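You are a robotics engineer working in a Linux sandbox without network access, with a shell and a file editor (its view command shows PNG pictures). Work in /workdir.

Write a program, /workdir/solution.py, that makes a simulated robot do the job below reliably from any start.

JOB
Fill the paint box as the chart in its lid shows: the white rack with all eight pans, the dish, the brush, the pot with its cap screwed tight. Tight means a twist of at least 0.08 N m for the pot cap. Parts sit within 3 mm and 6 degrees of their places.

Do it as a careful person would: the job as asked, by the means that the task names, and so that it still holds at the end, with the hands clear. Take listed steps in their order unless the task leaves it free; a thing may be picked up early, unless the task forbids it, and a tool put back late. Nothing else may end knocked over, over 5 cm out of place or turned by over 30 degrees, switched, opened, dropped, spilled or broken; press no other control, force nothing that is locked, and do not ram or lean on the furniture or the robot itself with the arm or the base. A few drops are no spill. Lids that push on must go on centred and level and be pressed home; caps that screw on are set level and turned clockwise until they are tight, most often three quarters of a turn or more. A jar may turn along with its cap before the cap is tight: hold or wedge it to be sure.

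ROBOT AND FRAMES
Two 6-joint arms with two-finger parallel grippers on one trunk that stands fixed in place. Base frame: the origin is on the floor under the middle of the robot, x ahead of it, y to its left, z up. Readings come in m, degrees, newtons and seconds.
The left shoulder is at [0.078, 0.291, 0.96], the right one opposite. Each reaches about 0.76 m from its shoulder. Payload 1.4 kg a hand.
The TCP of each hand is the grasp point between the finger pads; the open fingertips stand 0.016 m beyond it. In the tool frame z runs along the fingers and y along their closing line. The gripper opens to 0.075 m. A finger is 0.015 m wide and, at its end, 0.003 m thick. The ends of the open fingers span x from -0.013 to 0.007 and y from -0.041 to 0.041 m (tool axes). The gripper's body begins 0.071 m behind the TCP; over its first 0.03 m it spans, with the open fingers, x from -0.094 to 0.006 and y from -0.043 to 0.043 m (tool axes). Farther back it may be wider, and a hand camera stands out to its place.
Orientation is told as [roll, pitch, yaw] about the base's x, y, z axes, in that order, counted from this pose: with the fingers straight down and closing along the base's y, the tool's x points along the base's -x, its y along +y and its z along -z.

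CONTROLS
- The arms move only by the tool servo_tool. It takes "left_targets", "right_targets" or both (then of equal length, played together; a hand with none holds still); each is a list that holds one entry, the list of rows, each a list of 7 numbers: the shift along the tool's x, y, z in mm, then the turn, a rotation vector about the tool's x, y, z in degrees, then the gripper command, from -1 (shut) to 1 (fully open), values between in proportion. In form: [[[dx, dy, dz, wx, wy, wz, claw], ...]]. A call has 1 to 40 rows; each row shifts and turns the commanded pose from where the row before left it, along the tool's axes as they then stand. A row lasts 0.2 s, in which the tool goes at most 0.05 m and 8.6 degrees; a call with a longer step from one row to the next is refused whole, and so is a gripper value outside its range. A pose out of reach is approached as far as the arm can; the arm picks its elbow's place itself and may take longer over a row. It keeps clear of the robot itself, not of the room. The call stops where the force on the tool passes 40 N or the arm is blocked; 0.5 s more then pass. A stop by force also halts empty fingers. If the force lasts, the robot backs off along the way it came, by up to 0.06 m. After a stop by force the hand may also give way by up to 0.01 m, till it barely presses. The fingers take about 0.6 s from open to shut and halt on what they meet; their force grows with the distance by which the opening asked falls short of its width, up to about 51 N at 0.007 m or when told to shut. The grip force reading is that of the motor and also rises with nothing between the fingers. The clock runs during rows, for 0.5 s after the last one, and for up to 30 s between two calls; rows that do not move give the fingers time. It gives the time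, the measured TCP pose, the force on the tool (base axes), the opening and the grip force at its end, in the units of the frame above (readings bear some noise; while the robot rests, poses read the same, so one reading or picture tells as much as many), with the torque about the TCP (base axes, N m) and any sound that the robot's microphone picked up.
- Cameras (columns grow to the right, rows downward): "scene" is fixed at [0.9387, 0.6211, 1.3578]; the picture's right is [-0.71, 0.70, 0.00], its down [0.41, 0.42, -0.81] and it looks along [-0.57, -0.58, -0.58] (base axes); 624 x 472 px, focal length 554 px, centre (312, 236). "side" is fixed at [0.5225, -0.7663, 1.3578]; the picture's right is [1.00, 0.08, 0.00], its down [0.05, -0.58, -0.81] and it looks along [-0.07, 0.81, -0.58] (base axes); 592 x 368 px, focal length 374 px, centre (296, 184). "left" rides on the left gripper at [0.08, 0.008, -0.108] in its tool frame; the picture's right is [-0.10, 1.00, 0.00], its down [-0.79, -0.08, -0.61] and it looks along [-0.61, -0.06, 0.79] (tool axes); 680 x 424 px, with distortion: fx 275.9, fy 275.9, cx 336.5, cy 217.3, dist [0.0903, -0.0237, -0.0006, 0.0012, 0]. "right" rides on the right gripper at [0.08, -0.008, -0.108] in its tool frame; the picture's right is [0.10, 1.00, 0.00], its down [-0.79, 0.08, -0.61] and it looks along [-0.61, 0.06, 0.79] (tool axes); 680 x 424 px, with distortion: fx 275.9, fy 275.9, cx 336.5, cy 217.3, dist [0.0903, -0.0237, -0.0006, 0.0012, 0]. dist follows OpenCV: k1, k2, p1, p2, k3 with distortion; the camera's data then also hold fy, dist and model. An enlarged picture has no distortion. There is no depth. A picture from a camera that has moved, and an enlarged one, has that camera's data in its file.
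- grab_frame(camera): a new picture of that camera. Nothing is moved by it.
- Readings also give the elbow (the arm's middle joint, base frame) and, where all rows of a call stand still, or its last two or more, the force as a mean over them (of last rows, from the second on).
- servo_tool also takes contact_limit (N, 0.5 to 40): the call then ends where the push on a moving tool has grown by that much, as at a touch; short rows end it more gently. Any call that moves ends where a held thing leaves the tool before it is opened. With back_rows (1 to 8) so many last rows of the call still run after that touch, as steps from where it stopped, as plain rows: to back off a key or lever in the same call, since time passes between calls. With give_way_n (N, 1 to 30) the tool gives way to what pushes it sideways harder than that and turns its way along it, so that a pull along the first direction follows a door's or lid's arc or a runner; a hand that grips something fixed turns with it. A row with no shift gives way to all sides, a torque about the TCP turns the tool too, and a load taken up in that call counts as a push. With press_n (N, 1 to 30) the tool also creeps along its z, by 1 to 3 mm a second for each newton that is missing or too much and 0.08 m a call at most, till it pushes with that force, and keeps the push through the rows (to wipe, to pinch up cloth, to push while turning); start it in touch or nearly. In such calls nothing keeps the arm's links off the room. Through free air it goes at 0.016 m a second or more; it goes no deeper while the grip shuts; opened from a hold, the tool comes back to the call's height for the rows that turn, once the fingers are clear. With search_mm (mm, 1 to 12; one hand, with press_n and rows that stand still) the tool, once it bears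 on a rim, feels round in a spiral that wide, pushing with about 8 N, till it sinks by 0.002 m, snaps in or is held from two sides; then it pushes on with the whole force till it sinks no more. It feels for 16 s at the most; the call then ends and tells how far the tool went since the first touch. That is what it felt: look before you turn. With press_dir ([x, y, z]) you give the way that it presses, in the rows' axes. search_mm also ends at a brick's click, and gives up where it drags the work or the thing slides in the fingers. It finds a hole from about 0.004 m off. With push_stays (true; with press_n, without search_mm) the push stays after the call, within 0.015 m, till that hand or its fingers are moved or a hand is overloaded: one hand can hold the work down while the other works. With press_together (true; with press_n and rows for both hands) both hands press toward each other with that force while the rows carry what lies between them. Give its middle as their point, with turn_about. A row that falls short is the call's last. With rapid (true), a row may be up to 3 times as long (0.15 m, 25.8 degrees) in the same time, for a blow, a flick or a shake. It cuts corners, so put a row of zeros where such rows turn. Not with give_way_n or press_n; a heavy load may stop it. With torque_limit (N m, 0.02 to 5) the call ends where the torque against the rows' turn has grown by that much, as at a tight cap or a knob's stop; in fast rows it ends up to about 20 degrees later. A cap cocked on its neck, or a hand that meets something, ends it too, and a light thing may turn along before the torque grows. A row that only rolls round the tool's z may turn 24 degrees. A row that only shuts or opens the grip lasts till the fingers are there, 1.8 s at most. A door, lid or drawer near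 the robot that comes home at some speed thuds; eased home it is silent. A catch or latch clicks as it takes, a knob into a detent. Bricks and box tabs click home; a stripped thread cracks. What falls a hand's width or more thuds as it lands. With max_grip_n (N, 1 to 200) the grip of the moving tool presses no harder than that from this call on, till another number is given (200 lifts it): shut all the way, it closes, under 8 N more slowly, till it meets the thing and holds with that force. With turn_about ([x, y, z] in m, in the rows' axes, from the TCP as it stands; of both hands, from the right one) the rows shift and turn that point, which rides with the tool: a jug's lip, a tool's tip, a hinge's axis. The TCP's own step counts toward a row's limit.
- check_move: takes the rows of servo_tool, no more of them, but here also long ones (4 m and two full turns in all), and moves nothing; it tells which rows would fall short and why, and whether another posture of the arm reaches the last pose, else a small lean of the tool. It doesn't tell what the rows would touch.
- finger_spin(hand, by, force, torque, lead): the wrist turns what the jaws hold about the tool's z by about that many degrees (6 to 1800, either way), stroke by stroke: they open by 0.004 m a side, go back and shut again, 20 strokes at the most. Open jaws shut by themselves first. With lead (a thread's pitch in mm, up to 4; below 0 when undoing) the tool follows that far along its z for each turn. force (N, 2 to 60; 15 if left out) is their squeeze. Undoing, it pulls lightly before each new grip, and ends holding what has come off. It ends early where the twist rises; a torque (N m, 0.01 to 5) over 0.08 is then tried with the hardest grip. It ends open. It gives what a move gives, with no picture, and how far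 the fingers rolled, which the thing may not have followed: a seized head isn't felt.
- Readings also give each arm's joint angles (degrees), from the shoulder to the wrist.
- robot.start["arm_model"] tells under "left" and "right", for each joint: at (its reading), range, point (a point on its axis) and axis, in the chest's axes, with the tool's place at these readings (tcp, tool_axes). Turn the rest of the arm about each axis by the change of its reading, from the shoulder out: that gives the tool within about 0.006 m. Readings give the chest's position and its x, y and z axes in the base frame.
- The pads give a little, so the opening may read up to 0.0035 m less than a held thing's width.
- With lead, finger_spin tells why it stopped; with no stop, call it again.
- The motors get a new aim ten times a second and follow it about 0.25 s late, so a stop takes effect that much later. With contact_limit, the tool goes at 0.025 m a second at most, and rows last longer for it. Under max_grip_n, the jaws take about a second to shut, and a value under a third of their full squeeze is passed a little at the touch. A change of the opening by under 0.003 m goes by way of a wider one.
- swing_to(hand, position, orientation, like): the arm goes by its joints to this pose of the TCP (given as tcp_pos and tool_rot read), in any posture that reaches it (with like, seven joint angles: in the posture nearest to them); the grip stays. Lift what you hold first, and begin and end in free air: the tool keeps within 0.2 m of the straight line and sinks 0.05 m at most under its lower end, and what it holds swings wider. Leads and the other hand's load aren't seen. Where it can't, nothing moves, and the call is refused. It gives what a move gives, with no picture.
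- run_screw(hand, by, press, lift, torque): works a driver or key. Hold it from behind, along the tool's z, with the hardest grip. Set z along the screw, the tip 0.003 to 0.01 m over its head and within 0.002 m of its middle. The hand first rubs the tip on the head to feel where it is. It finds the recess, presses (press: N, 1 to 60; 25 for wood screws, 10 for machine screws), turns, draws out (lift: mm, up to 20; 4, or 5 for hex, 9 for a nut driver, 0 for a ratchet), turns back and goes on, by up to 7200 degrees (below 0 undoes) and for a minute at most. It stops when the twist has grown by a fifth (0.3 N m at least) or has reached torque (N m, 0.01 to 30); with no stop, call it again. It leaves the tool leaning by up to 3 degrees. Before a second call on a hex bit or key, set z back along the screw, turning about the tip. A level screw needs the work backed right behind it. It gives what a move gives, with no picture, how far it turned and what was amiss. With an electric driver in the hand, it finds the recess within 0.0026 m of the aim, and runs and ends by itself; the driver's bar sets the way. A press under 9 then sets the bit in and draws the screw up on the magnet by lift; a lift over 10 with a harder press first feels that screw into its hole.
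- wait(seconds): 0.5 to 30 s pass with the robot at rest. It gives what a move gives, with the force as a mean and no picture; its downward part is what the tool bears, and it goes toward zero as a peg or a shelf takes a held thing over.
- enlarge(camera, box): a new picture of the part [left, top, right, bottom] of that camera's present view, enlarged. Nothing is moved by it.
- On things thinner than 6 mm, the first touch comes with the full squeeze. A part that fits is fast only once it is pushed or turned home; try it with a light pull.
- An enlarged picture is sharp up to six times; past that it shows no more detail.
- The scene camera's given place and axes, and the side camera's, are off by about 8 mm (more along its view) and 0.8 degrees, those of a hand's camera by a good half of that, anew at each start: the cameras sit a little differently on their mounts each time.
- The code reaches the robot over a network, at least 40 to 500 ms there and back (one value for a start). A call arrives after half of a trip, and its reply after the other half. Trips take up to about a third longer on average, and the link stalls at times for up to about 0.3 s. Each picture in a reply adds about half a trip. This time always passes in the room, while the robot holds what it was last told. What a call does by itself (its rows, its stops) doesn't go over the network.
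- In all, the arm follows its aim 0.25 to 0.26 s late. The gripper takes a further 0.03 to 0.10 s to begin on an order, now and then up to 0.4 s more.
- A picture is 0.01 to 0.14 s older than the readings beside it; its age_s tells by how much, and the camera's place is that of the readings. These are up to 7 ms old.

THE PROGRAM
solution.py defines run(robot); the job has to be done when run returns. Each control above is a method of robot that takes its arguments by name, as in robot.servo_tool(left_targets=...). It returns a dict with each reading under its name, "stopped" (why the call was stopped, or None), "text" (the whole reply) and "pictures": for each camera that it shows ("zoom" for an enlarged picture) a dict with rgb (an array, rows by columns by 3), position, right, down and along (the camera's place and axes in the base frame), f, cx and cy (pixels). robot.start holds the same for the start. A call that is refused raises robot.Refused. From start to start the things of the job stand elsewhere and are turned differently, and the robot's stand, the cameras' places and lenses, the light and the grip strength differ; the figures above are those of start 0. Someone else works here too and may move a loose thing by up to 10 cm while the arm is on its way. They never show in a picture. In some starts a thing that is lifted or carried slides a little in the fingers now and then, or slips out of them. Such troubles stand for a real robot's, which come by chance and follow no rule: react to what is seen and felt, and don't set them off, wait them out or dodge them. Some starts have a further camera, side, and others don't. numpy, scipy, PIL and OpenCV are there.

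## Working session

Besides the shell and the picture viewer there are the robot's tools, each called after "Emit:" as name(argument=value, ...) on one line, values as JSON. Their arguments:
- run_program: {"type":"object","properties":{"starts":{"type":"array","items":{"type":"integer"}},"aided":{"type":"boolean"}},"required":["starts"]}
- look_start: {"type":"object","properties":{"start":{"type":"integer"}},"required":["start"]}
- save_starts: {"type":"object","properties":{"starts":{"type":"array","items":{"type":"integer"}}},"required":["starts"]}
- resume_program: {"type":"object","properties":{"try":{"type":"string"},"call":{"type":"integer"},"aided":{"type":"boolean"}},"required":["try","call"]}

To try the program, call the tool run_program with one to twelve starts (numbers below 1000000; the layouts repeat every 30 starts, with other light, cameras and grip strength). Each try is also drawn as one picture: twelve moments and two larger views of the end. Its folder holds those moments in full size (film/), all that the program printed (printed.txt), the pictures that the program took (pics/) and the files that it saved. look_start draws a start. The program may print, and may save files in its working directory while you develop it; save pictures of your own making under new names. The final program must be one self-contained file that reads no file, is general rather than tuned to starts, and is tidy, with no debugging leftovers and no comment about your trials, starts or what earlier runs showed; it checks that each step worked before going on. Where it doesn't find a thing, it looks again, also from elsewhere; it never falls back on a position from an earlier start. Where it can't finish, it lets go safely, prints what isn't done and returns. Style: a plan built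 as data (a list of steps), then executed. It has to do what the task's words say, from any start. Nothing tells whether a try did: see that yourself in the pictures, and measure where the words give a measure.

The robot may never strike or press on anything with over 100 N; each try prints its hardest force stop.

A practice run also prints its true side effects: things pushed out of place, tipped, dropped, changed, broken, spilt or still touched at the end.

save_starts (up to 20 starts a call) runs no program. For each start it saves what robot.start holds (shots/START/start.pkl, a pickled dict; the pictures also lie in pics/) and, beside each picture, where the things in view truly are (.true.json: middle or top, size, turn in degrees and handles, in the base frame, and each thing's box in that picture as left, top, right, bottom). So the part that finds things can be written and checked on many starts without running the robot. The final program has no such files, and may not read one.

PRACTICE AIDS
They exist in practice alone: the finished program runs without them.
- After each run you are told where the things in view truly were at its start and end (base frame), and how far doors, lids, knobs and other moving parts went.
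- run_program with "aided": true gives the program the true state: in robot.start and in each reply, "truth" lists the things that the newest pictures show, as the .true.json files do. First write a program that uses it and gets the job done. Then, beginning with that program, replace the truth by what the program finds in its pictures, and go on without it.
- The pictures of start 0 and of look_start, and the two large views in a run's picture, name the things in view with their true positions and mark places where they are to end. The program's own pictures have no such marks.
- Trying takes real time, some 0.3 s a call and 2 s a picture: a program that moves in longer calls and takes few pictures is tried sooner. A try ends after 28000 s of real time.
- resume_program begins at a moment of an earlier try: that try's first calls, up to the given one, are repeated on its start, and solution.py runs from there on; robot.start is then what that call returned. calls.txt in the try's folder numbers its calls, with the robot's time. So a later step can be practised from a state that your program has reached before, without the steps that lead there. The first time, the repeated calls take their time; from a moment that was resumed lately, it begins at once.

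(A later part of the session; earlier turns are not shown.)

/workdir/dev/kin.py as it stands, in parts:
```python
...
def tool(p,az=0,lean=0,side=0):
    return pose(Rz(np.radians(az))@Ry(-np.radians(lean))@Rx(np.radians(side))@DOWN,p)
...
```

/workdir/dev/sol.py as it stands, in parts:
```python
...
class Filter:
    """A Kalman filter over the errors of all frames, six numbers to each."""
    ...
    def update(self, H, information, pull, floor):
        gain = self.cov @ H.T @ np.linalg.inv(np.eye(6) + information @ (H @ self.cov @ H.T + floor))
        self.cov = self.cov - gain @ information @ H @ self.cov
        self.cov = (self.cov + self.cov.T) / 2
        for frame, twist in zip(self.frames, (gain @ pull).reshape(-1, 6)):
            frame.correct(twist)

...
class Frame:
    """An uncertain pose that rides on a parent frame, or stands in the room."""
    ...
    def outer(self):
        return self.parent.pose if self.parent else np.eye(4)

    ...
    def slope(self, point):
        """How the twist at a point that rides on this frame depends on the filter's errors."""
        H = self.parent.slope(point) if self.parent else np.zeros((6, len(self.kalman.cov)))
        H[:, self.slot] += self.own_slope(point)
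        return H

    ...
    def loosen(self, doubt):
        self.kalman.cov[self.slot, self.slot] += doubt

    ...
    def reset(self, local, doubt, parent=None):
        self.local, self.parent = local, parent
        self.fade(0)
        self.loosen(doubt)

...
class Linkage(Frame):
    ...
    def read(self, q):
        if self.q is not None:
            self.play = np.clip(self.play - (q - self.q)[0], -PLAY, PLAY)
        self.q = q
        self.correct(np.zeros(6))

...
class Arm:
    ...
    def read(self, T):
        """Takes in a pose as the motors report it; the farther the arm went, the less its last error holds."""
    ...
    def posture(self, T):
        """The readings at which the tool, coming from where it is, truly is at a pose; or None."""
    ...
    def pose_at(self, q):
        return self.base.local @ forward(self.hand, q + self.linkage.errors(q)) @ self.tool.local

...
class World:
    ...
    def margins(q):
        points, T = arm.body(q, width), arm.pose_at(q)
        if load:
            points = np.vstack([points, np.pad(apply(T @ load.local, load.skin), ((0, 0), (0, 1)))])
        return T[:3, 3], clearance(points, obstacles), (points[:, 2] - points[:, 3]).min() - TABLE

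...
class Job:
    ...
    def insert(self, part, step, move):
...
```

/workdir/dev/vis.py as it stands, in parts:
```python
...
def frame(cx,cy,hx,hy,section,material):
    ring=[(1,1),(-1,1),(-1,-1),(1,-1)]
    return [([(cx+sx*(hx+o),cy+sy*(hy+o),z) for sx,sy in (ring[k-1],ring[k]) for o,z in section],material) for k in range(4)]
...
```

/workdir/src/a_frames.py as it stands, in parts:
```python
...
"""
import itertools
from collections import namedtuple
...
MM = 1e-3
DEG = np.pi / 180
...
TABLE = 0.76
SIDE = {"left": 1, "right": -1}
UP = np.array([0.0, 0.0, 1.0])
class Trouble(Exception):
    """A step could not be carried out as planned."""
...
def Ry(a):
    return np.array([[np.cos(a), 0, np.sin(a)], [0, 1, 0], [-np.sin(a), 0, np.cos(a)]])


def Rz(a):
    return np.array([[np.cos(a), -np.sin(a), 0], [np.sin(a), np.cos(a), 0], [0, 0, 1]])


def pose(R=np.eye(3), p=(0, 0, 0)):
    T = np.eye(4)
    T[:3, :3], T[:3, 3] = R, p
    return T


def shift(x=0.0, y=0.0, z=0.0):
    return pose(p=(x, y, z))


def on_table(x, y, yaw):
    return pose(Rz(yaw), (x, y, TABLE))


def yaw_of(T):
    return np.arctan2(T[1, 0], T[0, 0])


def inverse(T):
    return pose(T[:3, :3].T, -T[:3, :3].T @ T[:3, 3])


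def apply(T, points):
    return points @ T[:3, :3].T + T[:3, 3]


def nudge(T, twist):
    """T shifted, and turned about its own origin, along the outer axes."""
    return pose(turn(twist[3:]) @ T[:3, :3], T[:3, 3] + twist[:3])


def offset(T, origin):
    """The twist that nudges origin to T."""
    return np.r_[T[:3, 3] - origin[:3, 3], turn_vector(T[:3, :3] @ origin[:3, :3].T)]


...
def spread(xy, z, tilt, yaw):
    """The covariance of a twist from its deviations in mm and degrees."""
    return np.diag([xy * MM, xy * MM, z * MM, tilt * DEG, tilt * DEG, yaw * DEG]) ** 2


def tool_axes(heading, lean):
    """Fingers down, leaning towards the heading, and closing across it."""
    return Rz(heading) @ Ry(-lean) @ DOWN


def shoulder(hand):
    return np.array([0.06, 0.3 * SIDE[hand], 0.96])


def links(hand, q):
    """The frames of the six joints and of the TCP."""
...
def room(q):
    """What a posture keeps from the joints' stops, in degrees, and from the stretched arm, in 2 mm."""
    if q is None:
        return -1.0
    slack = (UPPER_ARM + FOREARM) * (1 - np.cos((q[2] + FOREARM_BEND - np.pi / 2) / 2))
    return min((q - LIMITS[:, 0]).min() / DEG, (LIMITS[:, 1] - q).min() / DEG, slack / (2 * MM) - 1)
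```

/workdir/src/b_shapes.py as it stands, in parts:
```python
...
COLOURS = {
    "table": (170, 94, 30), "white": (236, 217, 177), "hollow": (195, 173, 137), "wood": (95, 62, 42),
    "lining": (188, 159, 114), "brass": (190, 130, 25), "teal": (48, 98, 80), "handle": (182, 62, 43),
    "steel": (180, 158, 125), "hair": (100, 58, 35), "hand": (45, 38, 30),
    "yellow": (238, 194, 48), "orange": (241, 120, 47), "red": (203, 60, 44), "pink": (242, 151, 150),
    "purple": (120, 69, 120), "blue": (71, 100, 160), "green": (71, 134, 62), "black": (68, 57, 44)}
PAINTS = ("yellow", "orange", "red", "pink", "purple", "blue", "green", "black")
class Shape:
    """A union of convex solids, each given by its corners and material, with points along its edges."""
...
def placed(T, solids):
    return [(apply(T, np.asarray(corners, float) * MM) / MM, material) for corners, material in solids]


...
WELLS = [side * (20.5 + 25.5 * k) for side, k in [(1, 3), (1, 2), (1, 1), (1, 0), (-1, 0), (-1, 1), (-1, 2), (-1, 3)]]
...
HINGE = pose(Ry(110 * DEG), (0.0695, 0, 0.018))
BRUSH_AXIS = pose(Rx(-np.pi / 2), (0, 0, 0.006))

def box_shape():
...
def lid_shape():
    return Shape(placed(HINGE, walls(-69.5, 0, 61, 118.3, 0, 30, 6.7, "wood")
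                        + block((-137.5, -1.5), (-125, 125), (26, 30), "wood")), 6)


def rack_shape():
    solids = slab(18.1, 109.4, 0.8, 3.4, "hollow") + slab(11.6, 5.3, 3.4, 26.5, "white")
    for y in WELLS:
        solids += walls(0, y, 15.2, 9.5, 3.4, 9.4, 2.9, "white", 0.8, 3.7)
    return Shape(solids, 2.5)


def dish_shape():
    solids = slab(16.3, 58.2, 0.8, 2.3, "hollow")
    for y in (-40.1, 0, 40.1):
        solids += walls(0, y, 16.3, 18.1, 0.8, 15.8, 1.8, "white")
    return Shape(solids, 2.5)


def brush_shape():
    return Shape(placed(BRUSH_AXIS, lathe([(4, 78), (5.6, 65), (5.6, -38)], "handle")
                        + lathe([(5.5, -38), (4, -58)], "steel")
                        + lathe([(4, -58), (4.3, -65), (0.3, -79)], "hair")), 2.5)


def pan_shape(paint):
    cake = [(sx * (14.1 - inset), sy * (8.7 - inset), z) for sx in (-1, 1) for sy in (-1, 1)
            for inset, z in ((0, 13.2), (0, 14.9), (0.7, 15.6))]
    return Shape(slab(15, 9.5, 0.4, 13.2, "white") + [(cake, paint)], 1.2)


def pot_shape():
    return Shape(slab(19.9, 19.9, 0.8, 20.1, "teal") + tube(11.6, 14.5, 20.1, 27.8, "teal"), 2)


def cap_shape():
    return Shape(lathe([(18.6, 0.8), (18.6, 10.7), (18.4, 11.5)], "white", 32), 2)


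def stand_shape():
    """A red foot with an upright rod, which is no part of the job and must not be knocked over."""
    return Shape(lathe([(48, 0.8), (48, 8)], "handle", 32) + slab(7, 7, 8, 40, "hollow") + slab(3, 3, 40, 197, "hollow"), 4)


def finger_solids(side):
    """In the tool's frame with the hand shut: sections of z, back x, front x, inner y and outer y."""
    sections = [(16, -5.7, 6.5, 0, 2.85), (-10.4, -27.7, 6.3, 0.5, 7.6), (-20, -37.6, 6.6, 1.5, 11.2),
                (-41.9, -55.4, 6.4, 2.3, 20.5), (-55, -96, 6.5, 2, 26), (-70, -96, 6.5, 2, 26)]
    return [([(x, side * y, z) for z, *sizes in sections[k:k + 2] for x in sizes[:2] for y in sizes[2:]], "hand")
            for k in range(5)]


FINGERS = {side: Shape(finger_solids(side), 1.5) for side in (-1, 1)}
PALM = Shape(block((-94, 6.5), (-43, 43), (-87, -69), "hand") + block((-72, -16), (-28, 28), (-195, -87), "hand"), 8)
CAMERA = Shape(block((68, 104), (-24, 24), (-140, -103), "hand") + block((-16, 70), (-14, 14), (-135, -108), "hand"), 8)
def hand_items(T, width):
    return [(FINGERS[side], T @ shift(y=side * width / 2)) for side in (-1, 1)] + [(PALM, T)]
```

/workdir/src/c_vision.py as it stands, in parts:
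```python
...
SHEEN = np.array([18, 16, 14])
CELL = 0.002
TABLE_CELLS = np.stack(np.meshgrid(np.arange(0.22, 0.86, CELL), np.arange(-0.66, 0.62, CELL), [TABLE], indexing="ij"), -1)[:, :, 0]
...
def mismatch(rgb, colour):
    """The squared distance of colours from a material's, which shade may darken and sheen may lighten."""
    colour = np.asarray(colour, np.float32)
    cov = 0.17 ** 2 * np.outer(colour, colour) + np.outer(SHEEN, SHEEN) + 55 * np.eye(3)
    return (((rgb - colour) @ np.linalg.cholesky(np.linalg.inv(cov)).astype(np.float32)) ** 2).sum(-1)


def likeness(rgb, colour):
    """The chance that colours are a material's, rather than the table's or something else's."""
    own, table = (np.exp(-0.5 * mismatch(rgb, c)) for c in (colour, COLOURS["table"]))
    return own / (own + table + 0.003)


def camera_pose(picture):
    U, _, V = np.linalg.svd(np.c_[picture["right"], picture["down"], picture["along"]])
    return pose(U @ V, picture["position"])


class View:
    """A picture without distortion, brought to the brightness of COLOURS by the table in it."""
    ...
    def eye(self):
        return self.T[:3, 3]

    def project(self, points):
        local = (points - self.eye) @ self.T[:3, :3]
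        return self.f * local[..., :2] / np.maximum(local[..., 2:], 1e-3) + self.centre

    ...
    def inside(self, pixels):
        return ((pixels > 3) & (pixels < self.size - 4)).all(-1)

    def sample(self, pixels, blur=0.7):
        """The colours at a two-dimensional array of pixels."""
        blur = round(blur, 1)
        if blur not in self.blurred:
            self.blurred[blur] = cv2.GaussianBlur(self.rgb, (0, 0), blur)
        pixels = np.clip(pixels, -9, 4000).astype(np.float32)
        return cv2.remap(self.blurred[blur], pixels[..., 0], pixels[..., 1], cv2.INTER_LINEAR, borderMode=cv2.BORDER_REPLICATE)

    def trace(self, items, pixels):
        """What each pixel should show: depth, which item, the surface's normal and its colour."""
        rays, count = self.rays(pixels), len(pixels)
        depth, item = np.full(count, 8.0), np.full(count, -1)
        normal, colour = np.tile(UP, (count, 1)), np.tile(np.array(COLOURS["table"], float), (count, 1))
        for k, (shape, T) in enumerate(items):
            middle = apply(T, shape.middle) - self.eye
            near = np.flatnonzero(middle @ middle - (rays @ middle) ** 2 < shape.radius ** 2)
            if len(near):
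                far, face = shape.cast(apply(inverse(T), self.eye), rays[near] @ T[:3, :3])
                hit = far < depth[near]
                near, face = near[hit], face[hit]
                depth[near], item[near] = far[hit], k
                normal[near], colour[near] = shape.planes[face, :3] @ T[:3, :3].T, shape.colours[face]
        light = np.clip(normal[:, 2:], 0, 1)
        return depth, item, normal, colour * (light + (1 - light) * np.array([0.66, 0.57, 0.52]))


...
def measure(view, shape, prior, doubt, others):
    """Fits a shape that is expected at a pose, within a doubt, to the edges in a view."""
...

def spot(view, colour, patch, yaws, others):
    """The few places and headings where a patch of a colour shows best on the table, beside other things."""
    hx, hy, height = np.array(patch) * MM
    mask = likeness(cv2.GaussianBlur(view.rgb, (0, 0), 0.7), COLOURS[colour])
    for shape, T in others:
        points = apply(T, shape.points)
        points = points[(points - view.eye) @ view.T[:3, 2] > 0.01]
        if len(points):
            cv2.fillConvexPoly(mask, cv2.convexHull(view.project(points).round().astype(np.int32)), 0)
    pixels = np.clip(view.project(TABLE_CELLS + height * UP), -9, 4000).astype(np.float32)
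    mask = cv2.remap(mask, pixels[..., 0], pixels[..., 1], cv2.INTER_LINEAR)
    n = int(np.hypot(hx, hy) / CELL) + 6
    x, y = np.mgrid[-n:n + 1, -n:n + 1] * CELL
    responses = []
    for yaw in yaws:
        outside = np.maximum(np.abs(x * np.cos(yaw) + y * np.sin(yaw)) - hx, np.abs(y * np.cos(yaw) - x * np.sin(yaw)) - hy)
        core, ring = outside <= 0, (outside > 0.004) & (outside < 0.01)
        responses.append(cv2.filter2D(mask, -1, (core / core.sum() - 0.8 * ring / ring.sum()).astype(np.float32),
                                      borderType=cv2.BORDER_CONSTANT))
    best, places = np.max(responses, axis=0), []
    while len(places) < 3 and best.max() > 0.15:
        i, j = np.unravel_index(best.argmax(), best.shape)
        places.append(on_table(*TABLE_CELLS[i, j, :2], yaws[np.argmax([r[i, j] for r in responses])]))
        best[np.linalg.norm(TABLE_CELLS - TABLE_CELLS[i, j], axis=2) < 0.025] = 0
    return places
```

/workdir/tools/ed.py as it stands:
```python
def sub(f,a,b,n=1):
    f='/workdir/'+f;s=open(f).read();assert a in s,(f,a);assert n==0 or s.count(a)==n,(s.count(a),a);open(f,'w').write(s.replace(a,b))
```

View /workdir/view/chart.png

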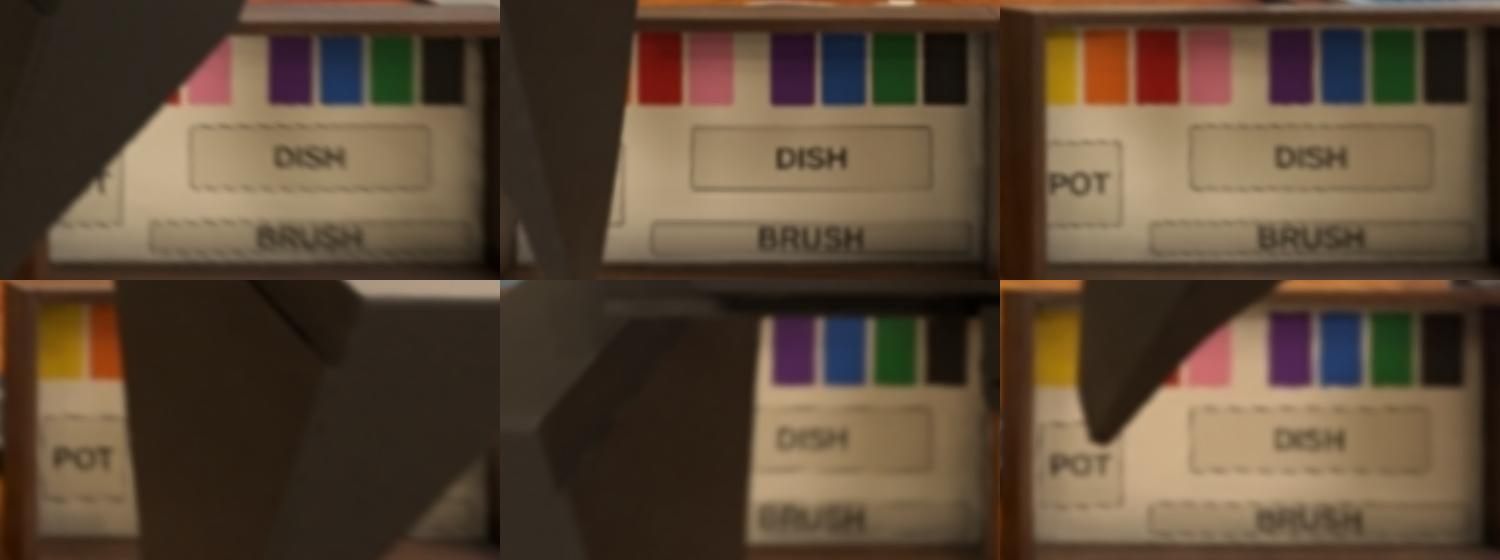

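```bash
cd /workdir; cp -r src /workdir/src_old1; cat > src/d_parts.py <<'E'
# ---------------------------------------------------------------- the parts and how they can be held

# A grip: the headings that the hand may have on the part, the width between the pads, the height of the
# lowest fingertip corner, how far each finger stands off before it shuts, how far short of the middle it
# takes hold, and how much less it is liked than a plain one.
Grip = namedtuple("Grip", "headings width tips gap short cost", defaults=(0, 0))
# How a part is looked for: its main colour, that colour's half-sizes and height, the headings and
# the variants to try, and the quality of fit from which on it is surely the part.
Look = namedtuple("Look", "colour patch yaws variants sure")
# How a part is handled: the turns that leave it the same, its grips, and the squeeze in newtons.
Handling = namedtuple("Handling", "turns grips squeeze")


def spins(count):
    return [pose(Rz(2 * np.pi * k / count)) for k in range(count)]


LOOKS = {
    "box": Look("lining", (60, 118, 9), np.arange(-40, 41, 8), spins(1), 0.48),
    "rack": Look("white", (18, 111, 8), np.arange(-90, 90, 6), spins(1), 0.48),
    "dish": Look("white", (18, 60, 12), np.arange(-90, 90, 9), spins(1), 0.58),
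    "stand": Look("handle", (42, 42, 8), np.zeros(1), spins(1), 0.45),
    "brush": Look("handle", (5, 60, 8), np.arange(-90, 90, 5), [T @ shift(y=-0.02) for T in spins(2)], 0.5),
    "pot": Look("teal", (20, 20, 20), np.arange(-45, 45, 10), spins(1) + [pose(Rz(np.pi / 4))], 0.55),
    "cap": Look("white", (16, 16, 12), np.zeros(1), spins(1), 0.62),
    **{paint: Look(paint, (14, 9, 15), np.arange(-90, 90, 12), spins(1), 0.62) for paint in PAINTS}}
ROLLS = [shift(z=0.006) @ pose(Ry(a * DEG)) @ shift(z=-0.006) for a in (0, -12, 12, -24, 24)]
HANDLING = {
    "rack": Handling(spins(1), [Grip((0, 180), 10.6, 20.5, 5), Grip((90, -90), 23.3, 15, 5)], 40),
    "dish": Handling(spins(2), [Grip((0,), 42, 7.5, 5), Grip((90,), 36, 7.5, 6), Grip((90,), 36, 10, 6, 50, 3)], 25),
    "brush": Handling(ROLLS, [Grip((90, -90), 11.5, 2, 7)], 25),
    "pot": Handling(spins(4), [Grip((0,), 40, 10.5, 7), Grip((0,), 40, 14, 5, 15, 3), Grip(range(0, 90, 15), 29, 21.5, 5, 0, 2)], 25),
    "cap": Handling(spins(24), [Grip((0,), 37, 4, 7), Grip((0,), 37, 6.5, 4, 2, 4)], 25),
    **{paint: Handling(spins(2), [Grip((0,), 19, 7.5, 6), Grip((90,), 30, 7.5, 6), Grip((0,), 19, 9, 4, 9, 4)], 25) for paint in PAINTS}}
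LEANS = np.array([0, 8, 16, 24, 30, 36, 42, 46, 50, 54, -10, -20, -30, -38]) * DEG
PAD = np.array([-0.001, 0, 0.0115])
TIP_CORNERS = np.array([[-0.0057, 0, 0.016], [0.0065, 0, 0.016]])


def grasps(handling):
    """Each way to hold a part: the grip, and the tool's pose in the part's frame."""
    found = []
    for grip in handling.grips:
        for heading, lean in itertools.product(np.array(grip.headings) * DEG, LEANS):
            R = tool_axes(heading, lean)
            place = -R @ PAD - Rz(heading)[:, 0] * grip.short * MM
            found.append((grip, pose(R, (*place[:2], grip.tips * MM - (TIP_CORNERS @ R[2]).min()))))
    return found


def with_margin(points):
    """Adds to each point of the hand the distance that it should keep from things."""
    return np.c_[points, np.minimum(0.8 * MM + 0.05 * np.linalg.norm(points - [0, 0, 0.016], axis=1), 8 * MM)]


def balls(middles, radius):
    ways = np.array([way for way in itertools.product((-1, 0, 1), repeat=3) if any(way)])
    points = np.array(middles)[:, None] + radius * ways / np.linalg.norm(ways, axis=1)[:, None]
    return np.pad(points.reshape(-1, 3), ((0, 0), (0, 1)), constant_values=10 * MM)


FINGER_SKIN = {side: with_margin(np.vstack([shape.skin(0.009), shape.points[shape.points[:, 2] > -0.005][::2]]))
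               for side, shape in FINGERS.items()}
BODY_SKIN = with_margin(np.vstack([PALM.skin(0.014), CAMERA.skin(0.014)]))
LINK_SKIN = {2: balls([(0.245 * t, 0, 0.06) for t in (0.4, 0.6, 0.8, 1)], 0.037),
             3: balls([(0.074, 0, z) for z in (0, 0.03, 0.06)] + [(0.035, 0, 0.06)], 0.032)}


def body_points(hand, q, width):
    """Points on the arm and the hand, with their margins."""
    frames = links(hand, q)
    skin = np.vstack([FINGER_SKIN[side] + [0, side * width / 2, 0, 0] for side in (-1, 1)] + [BODY_SKIN])
    groups = [(frames[-1], skin)] + [(frames[link], points) for link, points in LINK_SKIN.items()]
    return np.vstack([np.c_[apply(T, points[:, :3]), points[:, 3]] for T, points in groups])


def clearance(points, obstacles):
    """How many times its margin the tightest point keeps from the table and the obstacles; three is plenty."""
    margin = points[:, 3]
    least = min(3, ((points[:, 2] - TABLE) / margin).min())
    for shape, T in obstacles:
        local = apply(inverse(T), points[:, :3])
        near = np.maximum(shape.low - local, local - shape.high).max(1) < least * margin
        if near.any():
            least = min(least, (shape.distance(local[near]) / margin[near]).min())
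    return least
E
python - <<'E'
import sys; sys.path.insert(0,'tools')
from ed import sub
f='src/c_vision.py'
sub(f,'''def spot(view, colour, patch, yaws, others):
    """The few places and headings where a patch of a colour shows best on the table, beside other things."""
    hx, hy, height = np.array(patch) * MM
    mask = likeness(cv2.GaussianBlur(view.rgb, (0, 0), 0.7), COLOURS[colour])
    for shape, T in others:
        points = apply(T, shape.points)
        points = points[(points - view.eye) @ view.T[:3, 2] > 0.01]
        if len(points):
            cv2.fillConvexPoly(mask, cv2.convexHull(view.project(points).round().astype(np.int32)), 0)
    pixels = np.clip(view.project(TABLE_CELLS + height * UP), -9, 4000).astype(np.float32)
    mask = cv2.remap(mask, pixels[..., 0], pixels[..., 1], cv2.INTER_LINEAR)
''','''def spot(view, colours, patch, yaws, others):
    """The few places and headings where a patch of some colours shows best on the table, beside other things."""
    hx, hy, height = np.array(patch) * MM
    rgb = cv2.GaussianBlur(view.rgb, (0, 0), 0.7)
    mask = view.from_above(np.max([likeness(rgb, COLOURS[colour]) for colour in colours], axis=0) * view.beside(others), height)
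''')
sub(f,'''    def trace(self, items, pixels):''','''    def beside(self, items):
        """A mask of the pixels that the items leave free."""
        mask = np.ones(self.size[::-1], np.float32)
        for shape, T in items:
            points = apply(T, shape.points)
            points = points[(points - self.eye) @ self.T[:3, 2] > 0.01]
            if len(points):
                cv2.fillConvexPoly(mask, cv2.convexHull(self.project(points).round().astype(np.int32)), 0)
        return mask

    def from_above(self, image, height=0.0):
        """An image laid out on the table's cells."""
        pixels = np.clip(self.project(TABLE_CELLS + height * UP), -9, 4000).astype(np.float32)
        return cv2.remap(image, pixels[..., 0], pixels[..., 1], cv2.INTER_LINEAR)

    def trace(self, items, pixels):''')
f='src/b_shapes.py'
sub(f,'''BRUSH_AXIS =''','''SWATCHES = apply(HINGE, np.array([(-107, y, 25.5) for y in WELLS]) * MM)
CHART_PAPER = apply(HINGE, np.array([(-83, y, 25.5) for y in WELLS]) * MM)
BRUSH_AXIS =''')
E
cat > src/g_world.py <<'E'
# ---------------------------------------------------------------- keeping track of the parts

SHAPES = {"box": box_shape(), "rack": rack_shape(), "dish": dish_shape(), "stand": stand_shape(), "brush": brush_shape(),
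          "pot": pot_shape(), **{paint: pan_shape(paint) for paint in PAINTS}, "cap": cap_shape()}
LID = lid_shape()
OPEN_FINGERS = Shape([solid for side in (-1, 1) for solid in placed(shift(y=side * FULL_WIDTH / 2), finger_solids(side)[:3])], 1.5)
UNKNOWN = spread(300, 0.3, 0.2, 60)
GOOD_FIT = 0.33


class Part(Frame):
    def __init__(self, kalman, name):
        super().__init__(kalman, np.eye(4), UNKNOWN)
        self.name, self.shape, self.look, self.handling = name, SHAPES[name], LOOKS[name], HANDLING.get(name)
        self.found, self.skin, self.small = False, self.shape.skin(0.008), self.shape.radius < 0.035
        self.grasps = grasps(self.handling) if self.handling else []

    @property
    def home(self):
        return self.parent if isinstance(self.parent, Part) else None

    @property
    def held(self):
        return self.parent is not None and self.home is None

    @property
    def known(self):
        return self.found and (self.home is None or self.home.known)

    def rides_on(self, frame):
        return self.parent is frame or self.home is not None and self.home.rides_on(frame)

    def correct(self, twist):
        if self.name == "cap":
            axis = self.local[:3, 2]
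            twist = np.r_[twist[:3], twist[3:] - axis * (axis @ twist[3:])]
        super().correct(twist)

    def rest(self):
        """Takes the part to lie flat on the table below where it is."""
        self.reset(on_table(*apply(self.pose, self.shape.middle)[:2], yaw_of(self.pose)), spread(2, 0.3, 0.2, 3))

    def corners(self, margin=0.0):
        low, high = self.shape.low - margin, self.shape.high + margin
        return apply(self.pose, np.array(list(itertools.product(*zip(low, high)))))

    def items(self):
        return [(shape, self.pose) for shape in [self.shape] + [LID] * (self.name == "box")]


class TableMap:
    """Where the table has been seen bare, and where something lies that is no known part."""

    def __init__(self):
        self.bare, self.covered = np.zeros((2, *TABLE_CELLS.shape[:2]), np.uint8)
        self.clutter = self.roomy = self.bare.copy()

    def note(self, view, items):
        wood = mismatch(cv2.GaussianBlur(view.rgb, (0, 0), 1), COLOURS["table"]) < 16
        self.bare |= view.from_above(wood * view.beside(items)) > 0.9
        self.covered |= view.from_above(~wood * cv2.erode(view.beside(items), np.ones((9, 9)))) > 0.9
        clutter = cv2.morphologyEx(self.covered & ~self.bare, cv2.MORPH_OPEN, np.ones((3, 3)))
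        self.clutter = cv2.dilate(clutter, np.ones((9, 9)))
        self.roomy = cv2.erode(cv2.morphologyEx(self.bare, cv2.MORPH_CLOSE, np.ones((3, 3))), np.ones((11, 11)))

    @staticmethod
    def cells(points):
        cells = ((points[:, :2] - TABLE_CELLS[0, 0, :2]) / CELL).round().astype(int)
        return tuple(np.clip(cells, 0, np.array(TABLE_CELLS.shape[:2]) - 1).T)

    def grazed_by(self, points):
        return self.clutter[self.cells(points[points[:, 2] < TABLE + 0.052])].any()

    def has_room_for(self, points):
        return self.roomy[self.cells(points)].all()


class World:
    """The arms, the cameras and the parts, and the ways to look at them."""

    def __init__(self, robot):
        self.robot, self.kalman, self.table = robot, Filter(), TableMap()
        self.arms = {hand: Arm(robot, self.kalman, hand) for hand in SIDE}
        self.cameras = {name: self.arms[name].camera if name in SIDE else Frame(self.kalman, camera_pose(picture), spread(7, 7, 0.7, 0.7))
                        for name, picture in robot.start["pictures"].items()}
        self.exposure = dict.fromkeys(self.cameras)
        self.parts = {name: Part(self.kalman, name) for name in SHAPES}
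        self.swatches = np.zeros((len(WELLS), len(PAINTS)))

    def riders(self, part):
        return [other for other in self.parts.values() if other.rides_on(part)]

    def items(self, *without):
        return [item for part in self.parts.values() if part.known and part not in without for item in part.items()]

    def hands(self):
        return [item for arm in self.arms.values() for item in hand_items(arm.tool.pose, arm.width)]

    def view(self, name, points=None):
        """A new picture, enlarged on the points if there are any."""
        full = self.robot.start["pictures"][name]
        size, box = np.array(full["rgb"].shape[1::-1]), None
        if points is not None:
            local = apply(inverse(self.cameras[name].pose), points)
            pixels = full["f"] * local[:, :2] / np.maximum(local[:, 2:], 0.01) + [full["cx"], full["cy"]]
            low, high = np.clip(pixels.min(0) - 12, 0, size), np.clip(pixels.max(0) + 12, 0, size)
            half = size / 2 * max(((high - low) / size).max(), 0.3 if name in SIDE else 0.17)
            if half[0] < 0.4 * size[0]:
                middle = np.clip((low + high) / 2, half, size - half)
                box = [int(round(v)) for v in (*(middle - half), *(middle + half))]
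        reply = self.robot.enlarge(camera=name, box=box) if box else self.robot.grab_frame(camera=name)
        picture = reply["pictures"]["zoom" if box else name]
        if name in SIDE:
            self.arms[name].read(camera_pose(picture) @ inverse(self.arms[name].mount))
        view = View(picture, self.cameras[name], self.exposure[name])
        self.exposure[name] = view.exposure
        return view

    def relation(self, view, frame):
        """How a frame's pose before the camera depends on the filter's errors, and its doubt."""
        view.T = view.camera.pose
        H = frame.slope(frame.pose[:3, 3]) - view.camera.slope(frame.pose[:3, 3])
        return H, H @ self.kalman.cov @ H.T + spread(0.2, 0.2, 0.15, 0.15)

    def accept(self, fit, H):
        if fit.quality > GOOD_FIT:
            self.kalman.update(H, fit.information, fit.pull, fit.floor)
        return fit.quality > GOOD_FIT

    def calibrate(self, arm):
        """Finds how the camera sits on the hand from the open fingers."""
        corners = np.array(list(itertools.product((-0.03, 0.015), (-0.052, 0.052), (-0.012, 0.028))))
        view = self.view(arm.hand, apply(arm.tool.pose, corners))
        H, doubt = self.relation(view, arm.tool)
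        return self.accept(measure(view, OPEN_FINGERS, arm.tool.pose, doubt, [(PALM, arm.tool.pose)]), H)

    def observe(self, view, part, slack=None):
        """Measures a part where it is expected or, if it may have slid, within the slack. Gives the fit."""
        H, doubt = self.relation(view, part)
        others = self.items(part) + part.items()[1:] + self.hands()
        fit = measure(view, part.shape, part.pose, doubt, others)
        if slack is not None and fit.shown > 0.2 and fit.quality < 0.85:
            own = H[:, part.slot]
            wide = measure(view, part.shape, part.pose, doubt + own @ slack @ own.T, others)
            if wide.quality > max(fit.quality + 0.06, part.look.sure - 0.1):
                part.loosen(slack)
                fit = wide
        if fit.pose is not None and part.held and part.small:
            ray = np.r_[fit.pose[:3, 3] - view.eye, 0, 0, 0]
            fit = fit._replace(floor=fit.floor + 0.1 ** 2 * np.outer(ray, ray))
        self.accept(fit, H)
        return fit

    def detect(self, view, part):
        """Looks for a part, with what is in it, anywhere on the table in a view."""
        view.T = view.camera.pose
        others, riders, best = self.items(part) + self.hands(), self.riders(part), (0, None, None)
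        colours = {each.look.colour for each in [part, *riders]}
        for T in spot(view, colours, part.look.patch, part.look.yaws * DEG, others):
            H = view.camera.slope(T[:3, 3])
            deviation = np.sqrt(np.diag(H @ self.kalman.cov @ H.T))
            doubt = spread(0.1 * part.shape.radius / MM + 4, 0.5 + deviation[2] / MM, 0.3 + deviation[3:5].max() / DEG, 6)
            if riders and (T[:3, 0] @ part.pose[:3, 0]) < 0:
                T = T @ pose(Rz(np.pi))
            for start in (T @ variant for variant in part.look.variants):
                load = [(rider.shape, start @ inverse(part.pose) @ rider.pose) for rider in riders]
                fit = measure(view, part.shape, start, doubt, others + load)
                best = max(best, (fit.quality * fit.colours * min(1, fit.shown + 0.2), fit, start), key=lambda entry: entry[0])
        score, fit, T = best
        if score > part.look.sure:
            part.reset(T, UNKNOWN)
            part.found = self.accept(fit, self.relation(view, part)[0])
        return score > part.look.sure

    def note_chart(self, view):
        """Adds how much each swatch in the lid looks like each paint, against the paper under it."""
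        view.T, box = view.camera.pose, self.parts["box"]
        pixels = view.project(apply(box.pose, np.array([SWATCHES, CHART_PAPER])))
        shown = view.trace([(LID, box.pose), *self.hands()], pixels.reshape(-1, 2))[1].reshape(2, -1) == 0
        swatch, paper = view.sample(pixels, 1)
        paints = (np.array([COLOURS[paint] for paint in PAINTS]) - 1.7 * SHEEN) / COLOURS["white"]
        distance = np.linalg.norm((swatch / np.maximum(paper, 1))[:, None] - 1.1 * paints, axis=2)
        self.swatches += np.exp(-0.5 * (distance / 0.18) ** 2) * (shown & view.inside(pixels)).all(0)[:, None]

    def chart(self):
        """The paints in the order of the wells, or None while the chart has not been seen well."""
        wells, paints = linear_sum_assignment(self.swatches, maximize=True)
        return [PAINTS[k] for k in paints] if self.swatches[wells, paints].min() > 0.3 else None
E
cat > src/h_planner.py <<'E'
# ---------------------------------------------------------------- choosing grasps and ways

# A way to stand at a part: what it costs, the turn of the part that is used, the way in and out, and how
# far the hand can turn clockwise from there.
Stance = namedtuple("Stance", "cost turn away sweep", defaults=(0,))
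# A way to move a part with one grasp: to its seat, or to a spot on the table if it has one.
Move = namedtuple("Move", "cost arm grasp grip hold pick place spot")
HOVER = 0.035
HUBS = [(0.34, 0.25, 0.95, 0, 10), (0.42, 0.12, 0.9, -25, 25)]


def stance(world, arm, T, width, obstacles):
    """The cost of having the tool at a pose, and a free way out from there; None if it cannot be."""
    q = arm.posture(T)
    if room(q) < 0.8:
        return None
    body = arm.body(q, width)
    clear = clearance(body, obstacles)
    if clear < 0.35:
        return None
    lean, outward = np.arccos(np.clip(-T[2, 2], -1, 1)), T[:3, 3] - shoulder(arm.hand)
    cost = ((lean / (30 * DEG)) ** 2 + 0.6 / clear ** 2 + 8 / room(q) + 0.3 * (q[5] / (90 * DEG)) ** 2
            + 2 * np.hypot(*outward[:2]) + 3 * world.table.grazed_by(body))
    for extra, away in enumerate((UP, -T[:3, 2])):
        above = [arm.posture(shift(*away * HOVER * share) @ T) for share in (0.3, 1)]
        if min(map(room, above)) > min(room(q) - 0.3, 1.5) and all(
                clearance(arm.body(a, width), obstacles) > min(0.8 * clear, 0.8) for a in above):
            return cost + extra, away
    return None


def with_sweeps(ring):
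    """From the stances all round a cap, those from which the hand can go on clockwise."""
    for k, first in enumerate(ring):
        run = list(itertools.takewhile(lambda each: each and each.cost < first.cost + 1.5, [ring[k - n] for n in range(9)])) if first else []
        if len(run) > 2:
            yield first._replace(cost=np.mean([each.cost for each in run]) + 10 / len(run), sweep=(len(run) - 1) * 2 * np.pi / len(ring))


def stances(world, part, T, turns, gap, keys=None, screwed=False):
    """The best stance at a part in a pose for each arm and grasp, with a share of the grip's gap open."""
    obstacles, found = world.items(part), {}
    if keys is None:
        keys = itertools.product(world.arms.values(), range(len(part.grasps)))
    for arm, index in keys:
        grip, hold = part.grasps[index]
        width = (grip.width + 1 + 2 * gap * grip.gap) * MM
        options = [(stance(world, arm, T @ turn @ hold, width, obstacles), turn) for turn in turns]
        options = [option and Stance(option[0] + grip.cost / 2, turn, option[1]) for option, turn in options]
        options = list(with_sweeps(options) if screwed else filter(None, options))
        if options:
            found[arm, index] = min(options, key=lambda option: option.cost)
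    return found


def best_move(part, picks, places, spot=None):
    moves = [Move(picks[key].cost + (1.5 if spot is None else 1) * places[key].cost, *key, *part.grasps[key[1]], picks[key], places[key], spot)
             for key in picks if key in places]
    return min(moves, key=lambda move: move.cost, default=None)


def cheapest(options, count):
    return dict(sorted(options.items(), key=lambda item: item[1].cost)[:count])


def free_spots(world, part, near):
    """Poses on the bare table where a part may be put down, at handy distance and near a point first."""
    places = [np.array(place) for place in itertools.product(np.arange(0.3, 0.62, 0.02), np.arange(-0.42, 0.43, 0.03))]
    outline = np.pad(part.skin, ((0, 0), (0, 1)), constant_values=0.012)
    obstacles, yaws = world.items(part, *world.riders(part)), np.arange(-90, 90, 30 if part.small else 15) * DEG
    for place in sorted(places, key=lambda p: np.hypot(2 * (p[0] - 0.42), p[1] - near[1])):
        spots = [on_table(*place, yaw) for yaw in np.random.default_rng(int(1e3 * place[0] + 7e3 * abs(place[1]))).permutation(yaws)]
        spots = (T for T in spots if world.table.has_room_for(apply(T, part.skin))
                 and clearance(np.c_[apply(T, part.skin)[:, :2], np.full(len(outline), TABLE + 0.014), outline[:, 3]], obstacles) > 1)
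        yield from itertools.islice(spots, 2)


def choose_move(world, part, step, grudges):
    """The best first move towards a seat: straight there, or to a spot where the part can be taken anew."""
    turns, goal = part.handling.turns, world.parts[step.home].pose @ step.seat
    picks = stances(world, part, part.pose, turns, 1)
    places = stances(world, part, goal, [way @ turn for way in step.ways for turn in turns], step.screwed * 0.7, None, step.screwed)
    for options, kind in ((picks, "pick"), (places, "place")):
        for (arm, index), option in options.items():
            options[arm, index] = option._replace(cost=option.cost + grudges.against(kind, part, arm, index))
    if not picks or not places:
        raise Trouble(f"no grasp fits {'at the' if places else 'the place of the'} {part.name}")
    best = best_move(part, picks, places)
    picks, places = cheapest(picks, 5), cheapest(places, 5)
    least = min(option.cost for option in picks.values()) + 1.5 * min(option.cost for option in places.values())
    if best is None or best.cost > least + 5:
        tried = 0
        for T in itertools.islice(free_spots(world, part, (part.pose[:3, 3] + 2 * goal[:3, 3]) / 3), 250):
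            first = best_move(part, picks, stances(world, part, T, turns, 0.6, picks), T)
            second = first and best_move(part, stances(world, part, T, turns, 1, places), places)
            if second and (best is None or first.cost + second.cost < best.cost):
                best = first._replace(cost=first.cost + second.cost)
            tried += second is not None
            if tried > 15:
                break
    if best is None:
        raise Trouble(f"no way to bring the {part.name} to its place")
    return best


class Grudges:
    """The grasps that have failed, so that others are tried next."""

    def __init__(self):
        self.failures = []

    def against(self, kind, part, arm, index):
        hold = part.grasps[index][1]
        return sum(2 * np.exp(-np.linalg.norm(offset(hold, other)[3:]) / (15 * DEG))
                   for *what, other in self.failures if what == [kind, part, arm])


def station_pose(arm, x, y, z, heading, lean):
    """A pose of the left hand, or its mirror image for the right one."""
    side = SIDE[arm.hand]
    return pose(tool_axes(side * heading * DEG, lean * DEG), (x, side * y, z))


def route(world, arm, goal, load=None):
    """Postures that lead to a goal clear of everything, as low and as short as may be."""
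    start, width = arm.q, max(arm.width, arm.opening)
    other = next(a for a in world.arms.values() if a is not arm)
    obstacles = world.items(*([load, *world.riders(load)] if load else [])) + [(shape, other.tool.pose) for shape in (PALM, CAMERA)]
    ends = [arm.pose_at(q)[:3, 3] for q in (start, goal)]

    def points_at(q):
        if load is None:
            return arm.body(q, width)
        return np.vstack([arm.body(q, width), np.pad(apply(arm.pose_at(q) @ load.local, load.skin), ((0, 0), (0, 1)), constant_values=2 * MM)])

    tight = [(clearance(points, obstacles) - 0.25, world.table.grazed_by(points)) for points in map(points_at, (start, goal))]

    def allowed(q, care):
        points, gone = points_at(q), [np.linalg.norm(arm.pose_at(q)[:3, 3] - end) for end in ends]
        if care == 1 and world.table.grazed_by(points) and not any(grazed and d < 0.08 for (_, grazed), d in zip(tight, gone)):
            return False
        points[:, 3] += care * min(0.011, 0.15 * min(gone))
        return clearance(points, obstacles) > min(0.5 + care / 2, *(clear + d / 0.06 for (clear, _), d in zip(tight, gone)))

    def free(a, b, care):
        shares = np.linspace(0, 1, int(np.abs(b - a).max() / (1.5 * DEG)) + 3)[1:]
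        return all(allowed(a + (b - a) * t, care) for t in np.random.default_rng(0).permutation(shares))

    def detours(q):
        T = arm.pose_at(q)
        inward = (shoulder(arm.hand) - T[:3, 3]) * [1, 1, 0]
        inward /= np.linalg.norm(inward)
        for up, back in itertools.product((0.015, 0.035, 0.07, 0.13), (0, 0.05, 0.13)):
            vias = (arm.posture(nudge(T, np.r_[up * UP + back * inward, lean * np.cross(UP, inward)])) for lean in (0, 12 * DEG))
            yield from itertools.islice((via for via in vias if room(via) > 1.5), 1)

    nodes = [start, goal, *detours(start), *detours(goal), *(arm.posture(station_pose(arm, *hub)) for hub in HUBS)]
    places = np.array([arm.pose_at(q)[:3, 3] for q in nodes])
    lengths = np.linalg.norm((places[:, None] - places) * [1, 1, 2.5], axis=2) + 0.03
    for care in (1, 0.3):
        queue, done = [(0, 0, [0])], {k for k in range(2, len(nodes)) if not allowed(nodes[k], care)}
        while queue:
            _, length, path = heapq.heappop(queue)
            last = path[-1]
            if last not in done and (last == 0 or free(nodes[path[-2]], nodes[last], care)):
                if last == 1:
                    return [nodes[k] for k in path[1:]]
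                done.add(last)
                for k in set(range(len(nodes))) - done:
                    heapq.heappush(queue, (length + lengths[last, k] + lengths[k, 1], length + lengths[last, k], path + [k]))
    raise Trouble(f"no free way for the {arm.hand} arm")
E
sed -i 's/^import itertools/import heapq\nimport itertools/' src/a_frames.py
```

```text
(no output)
```

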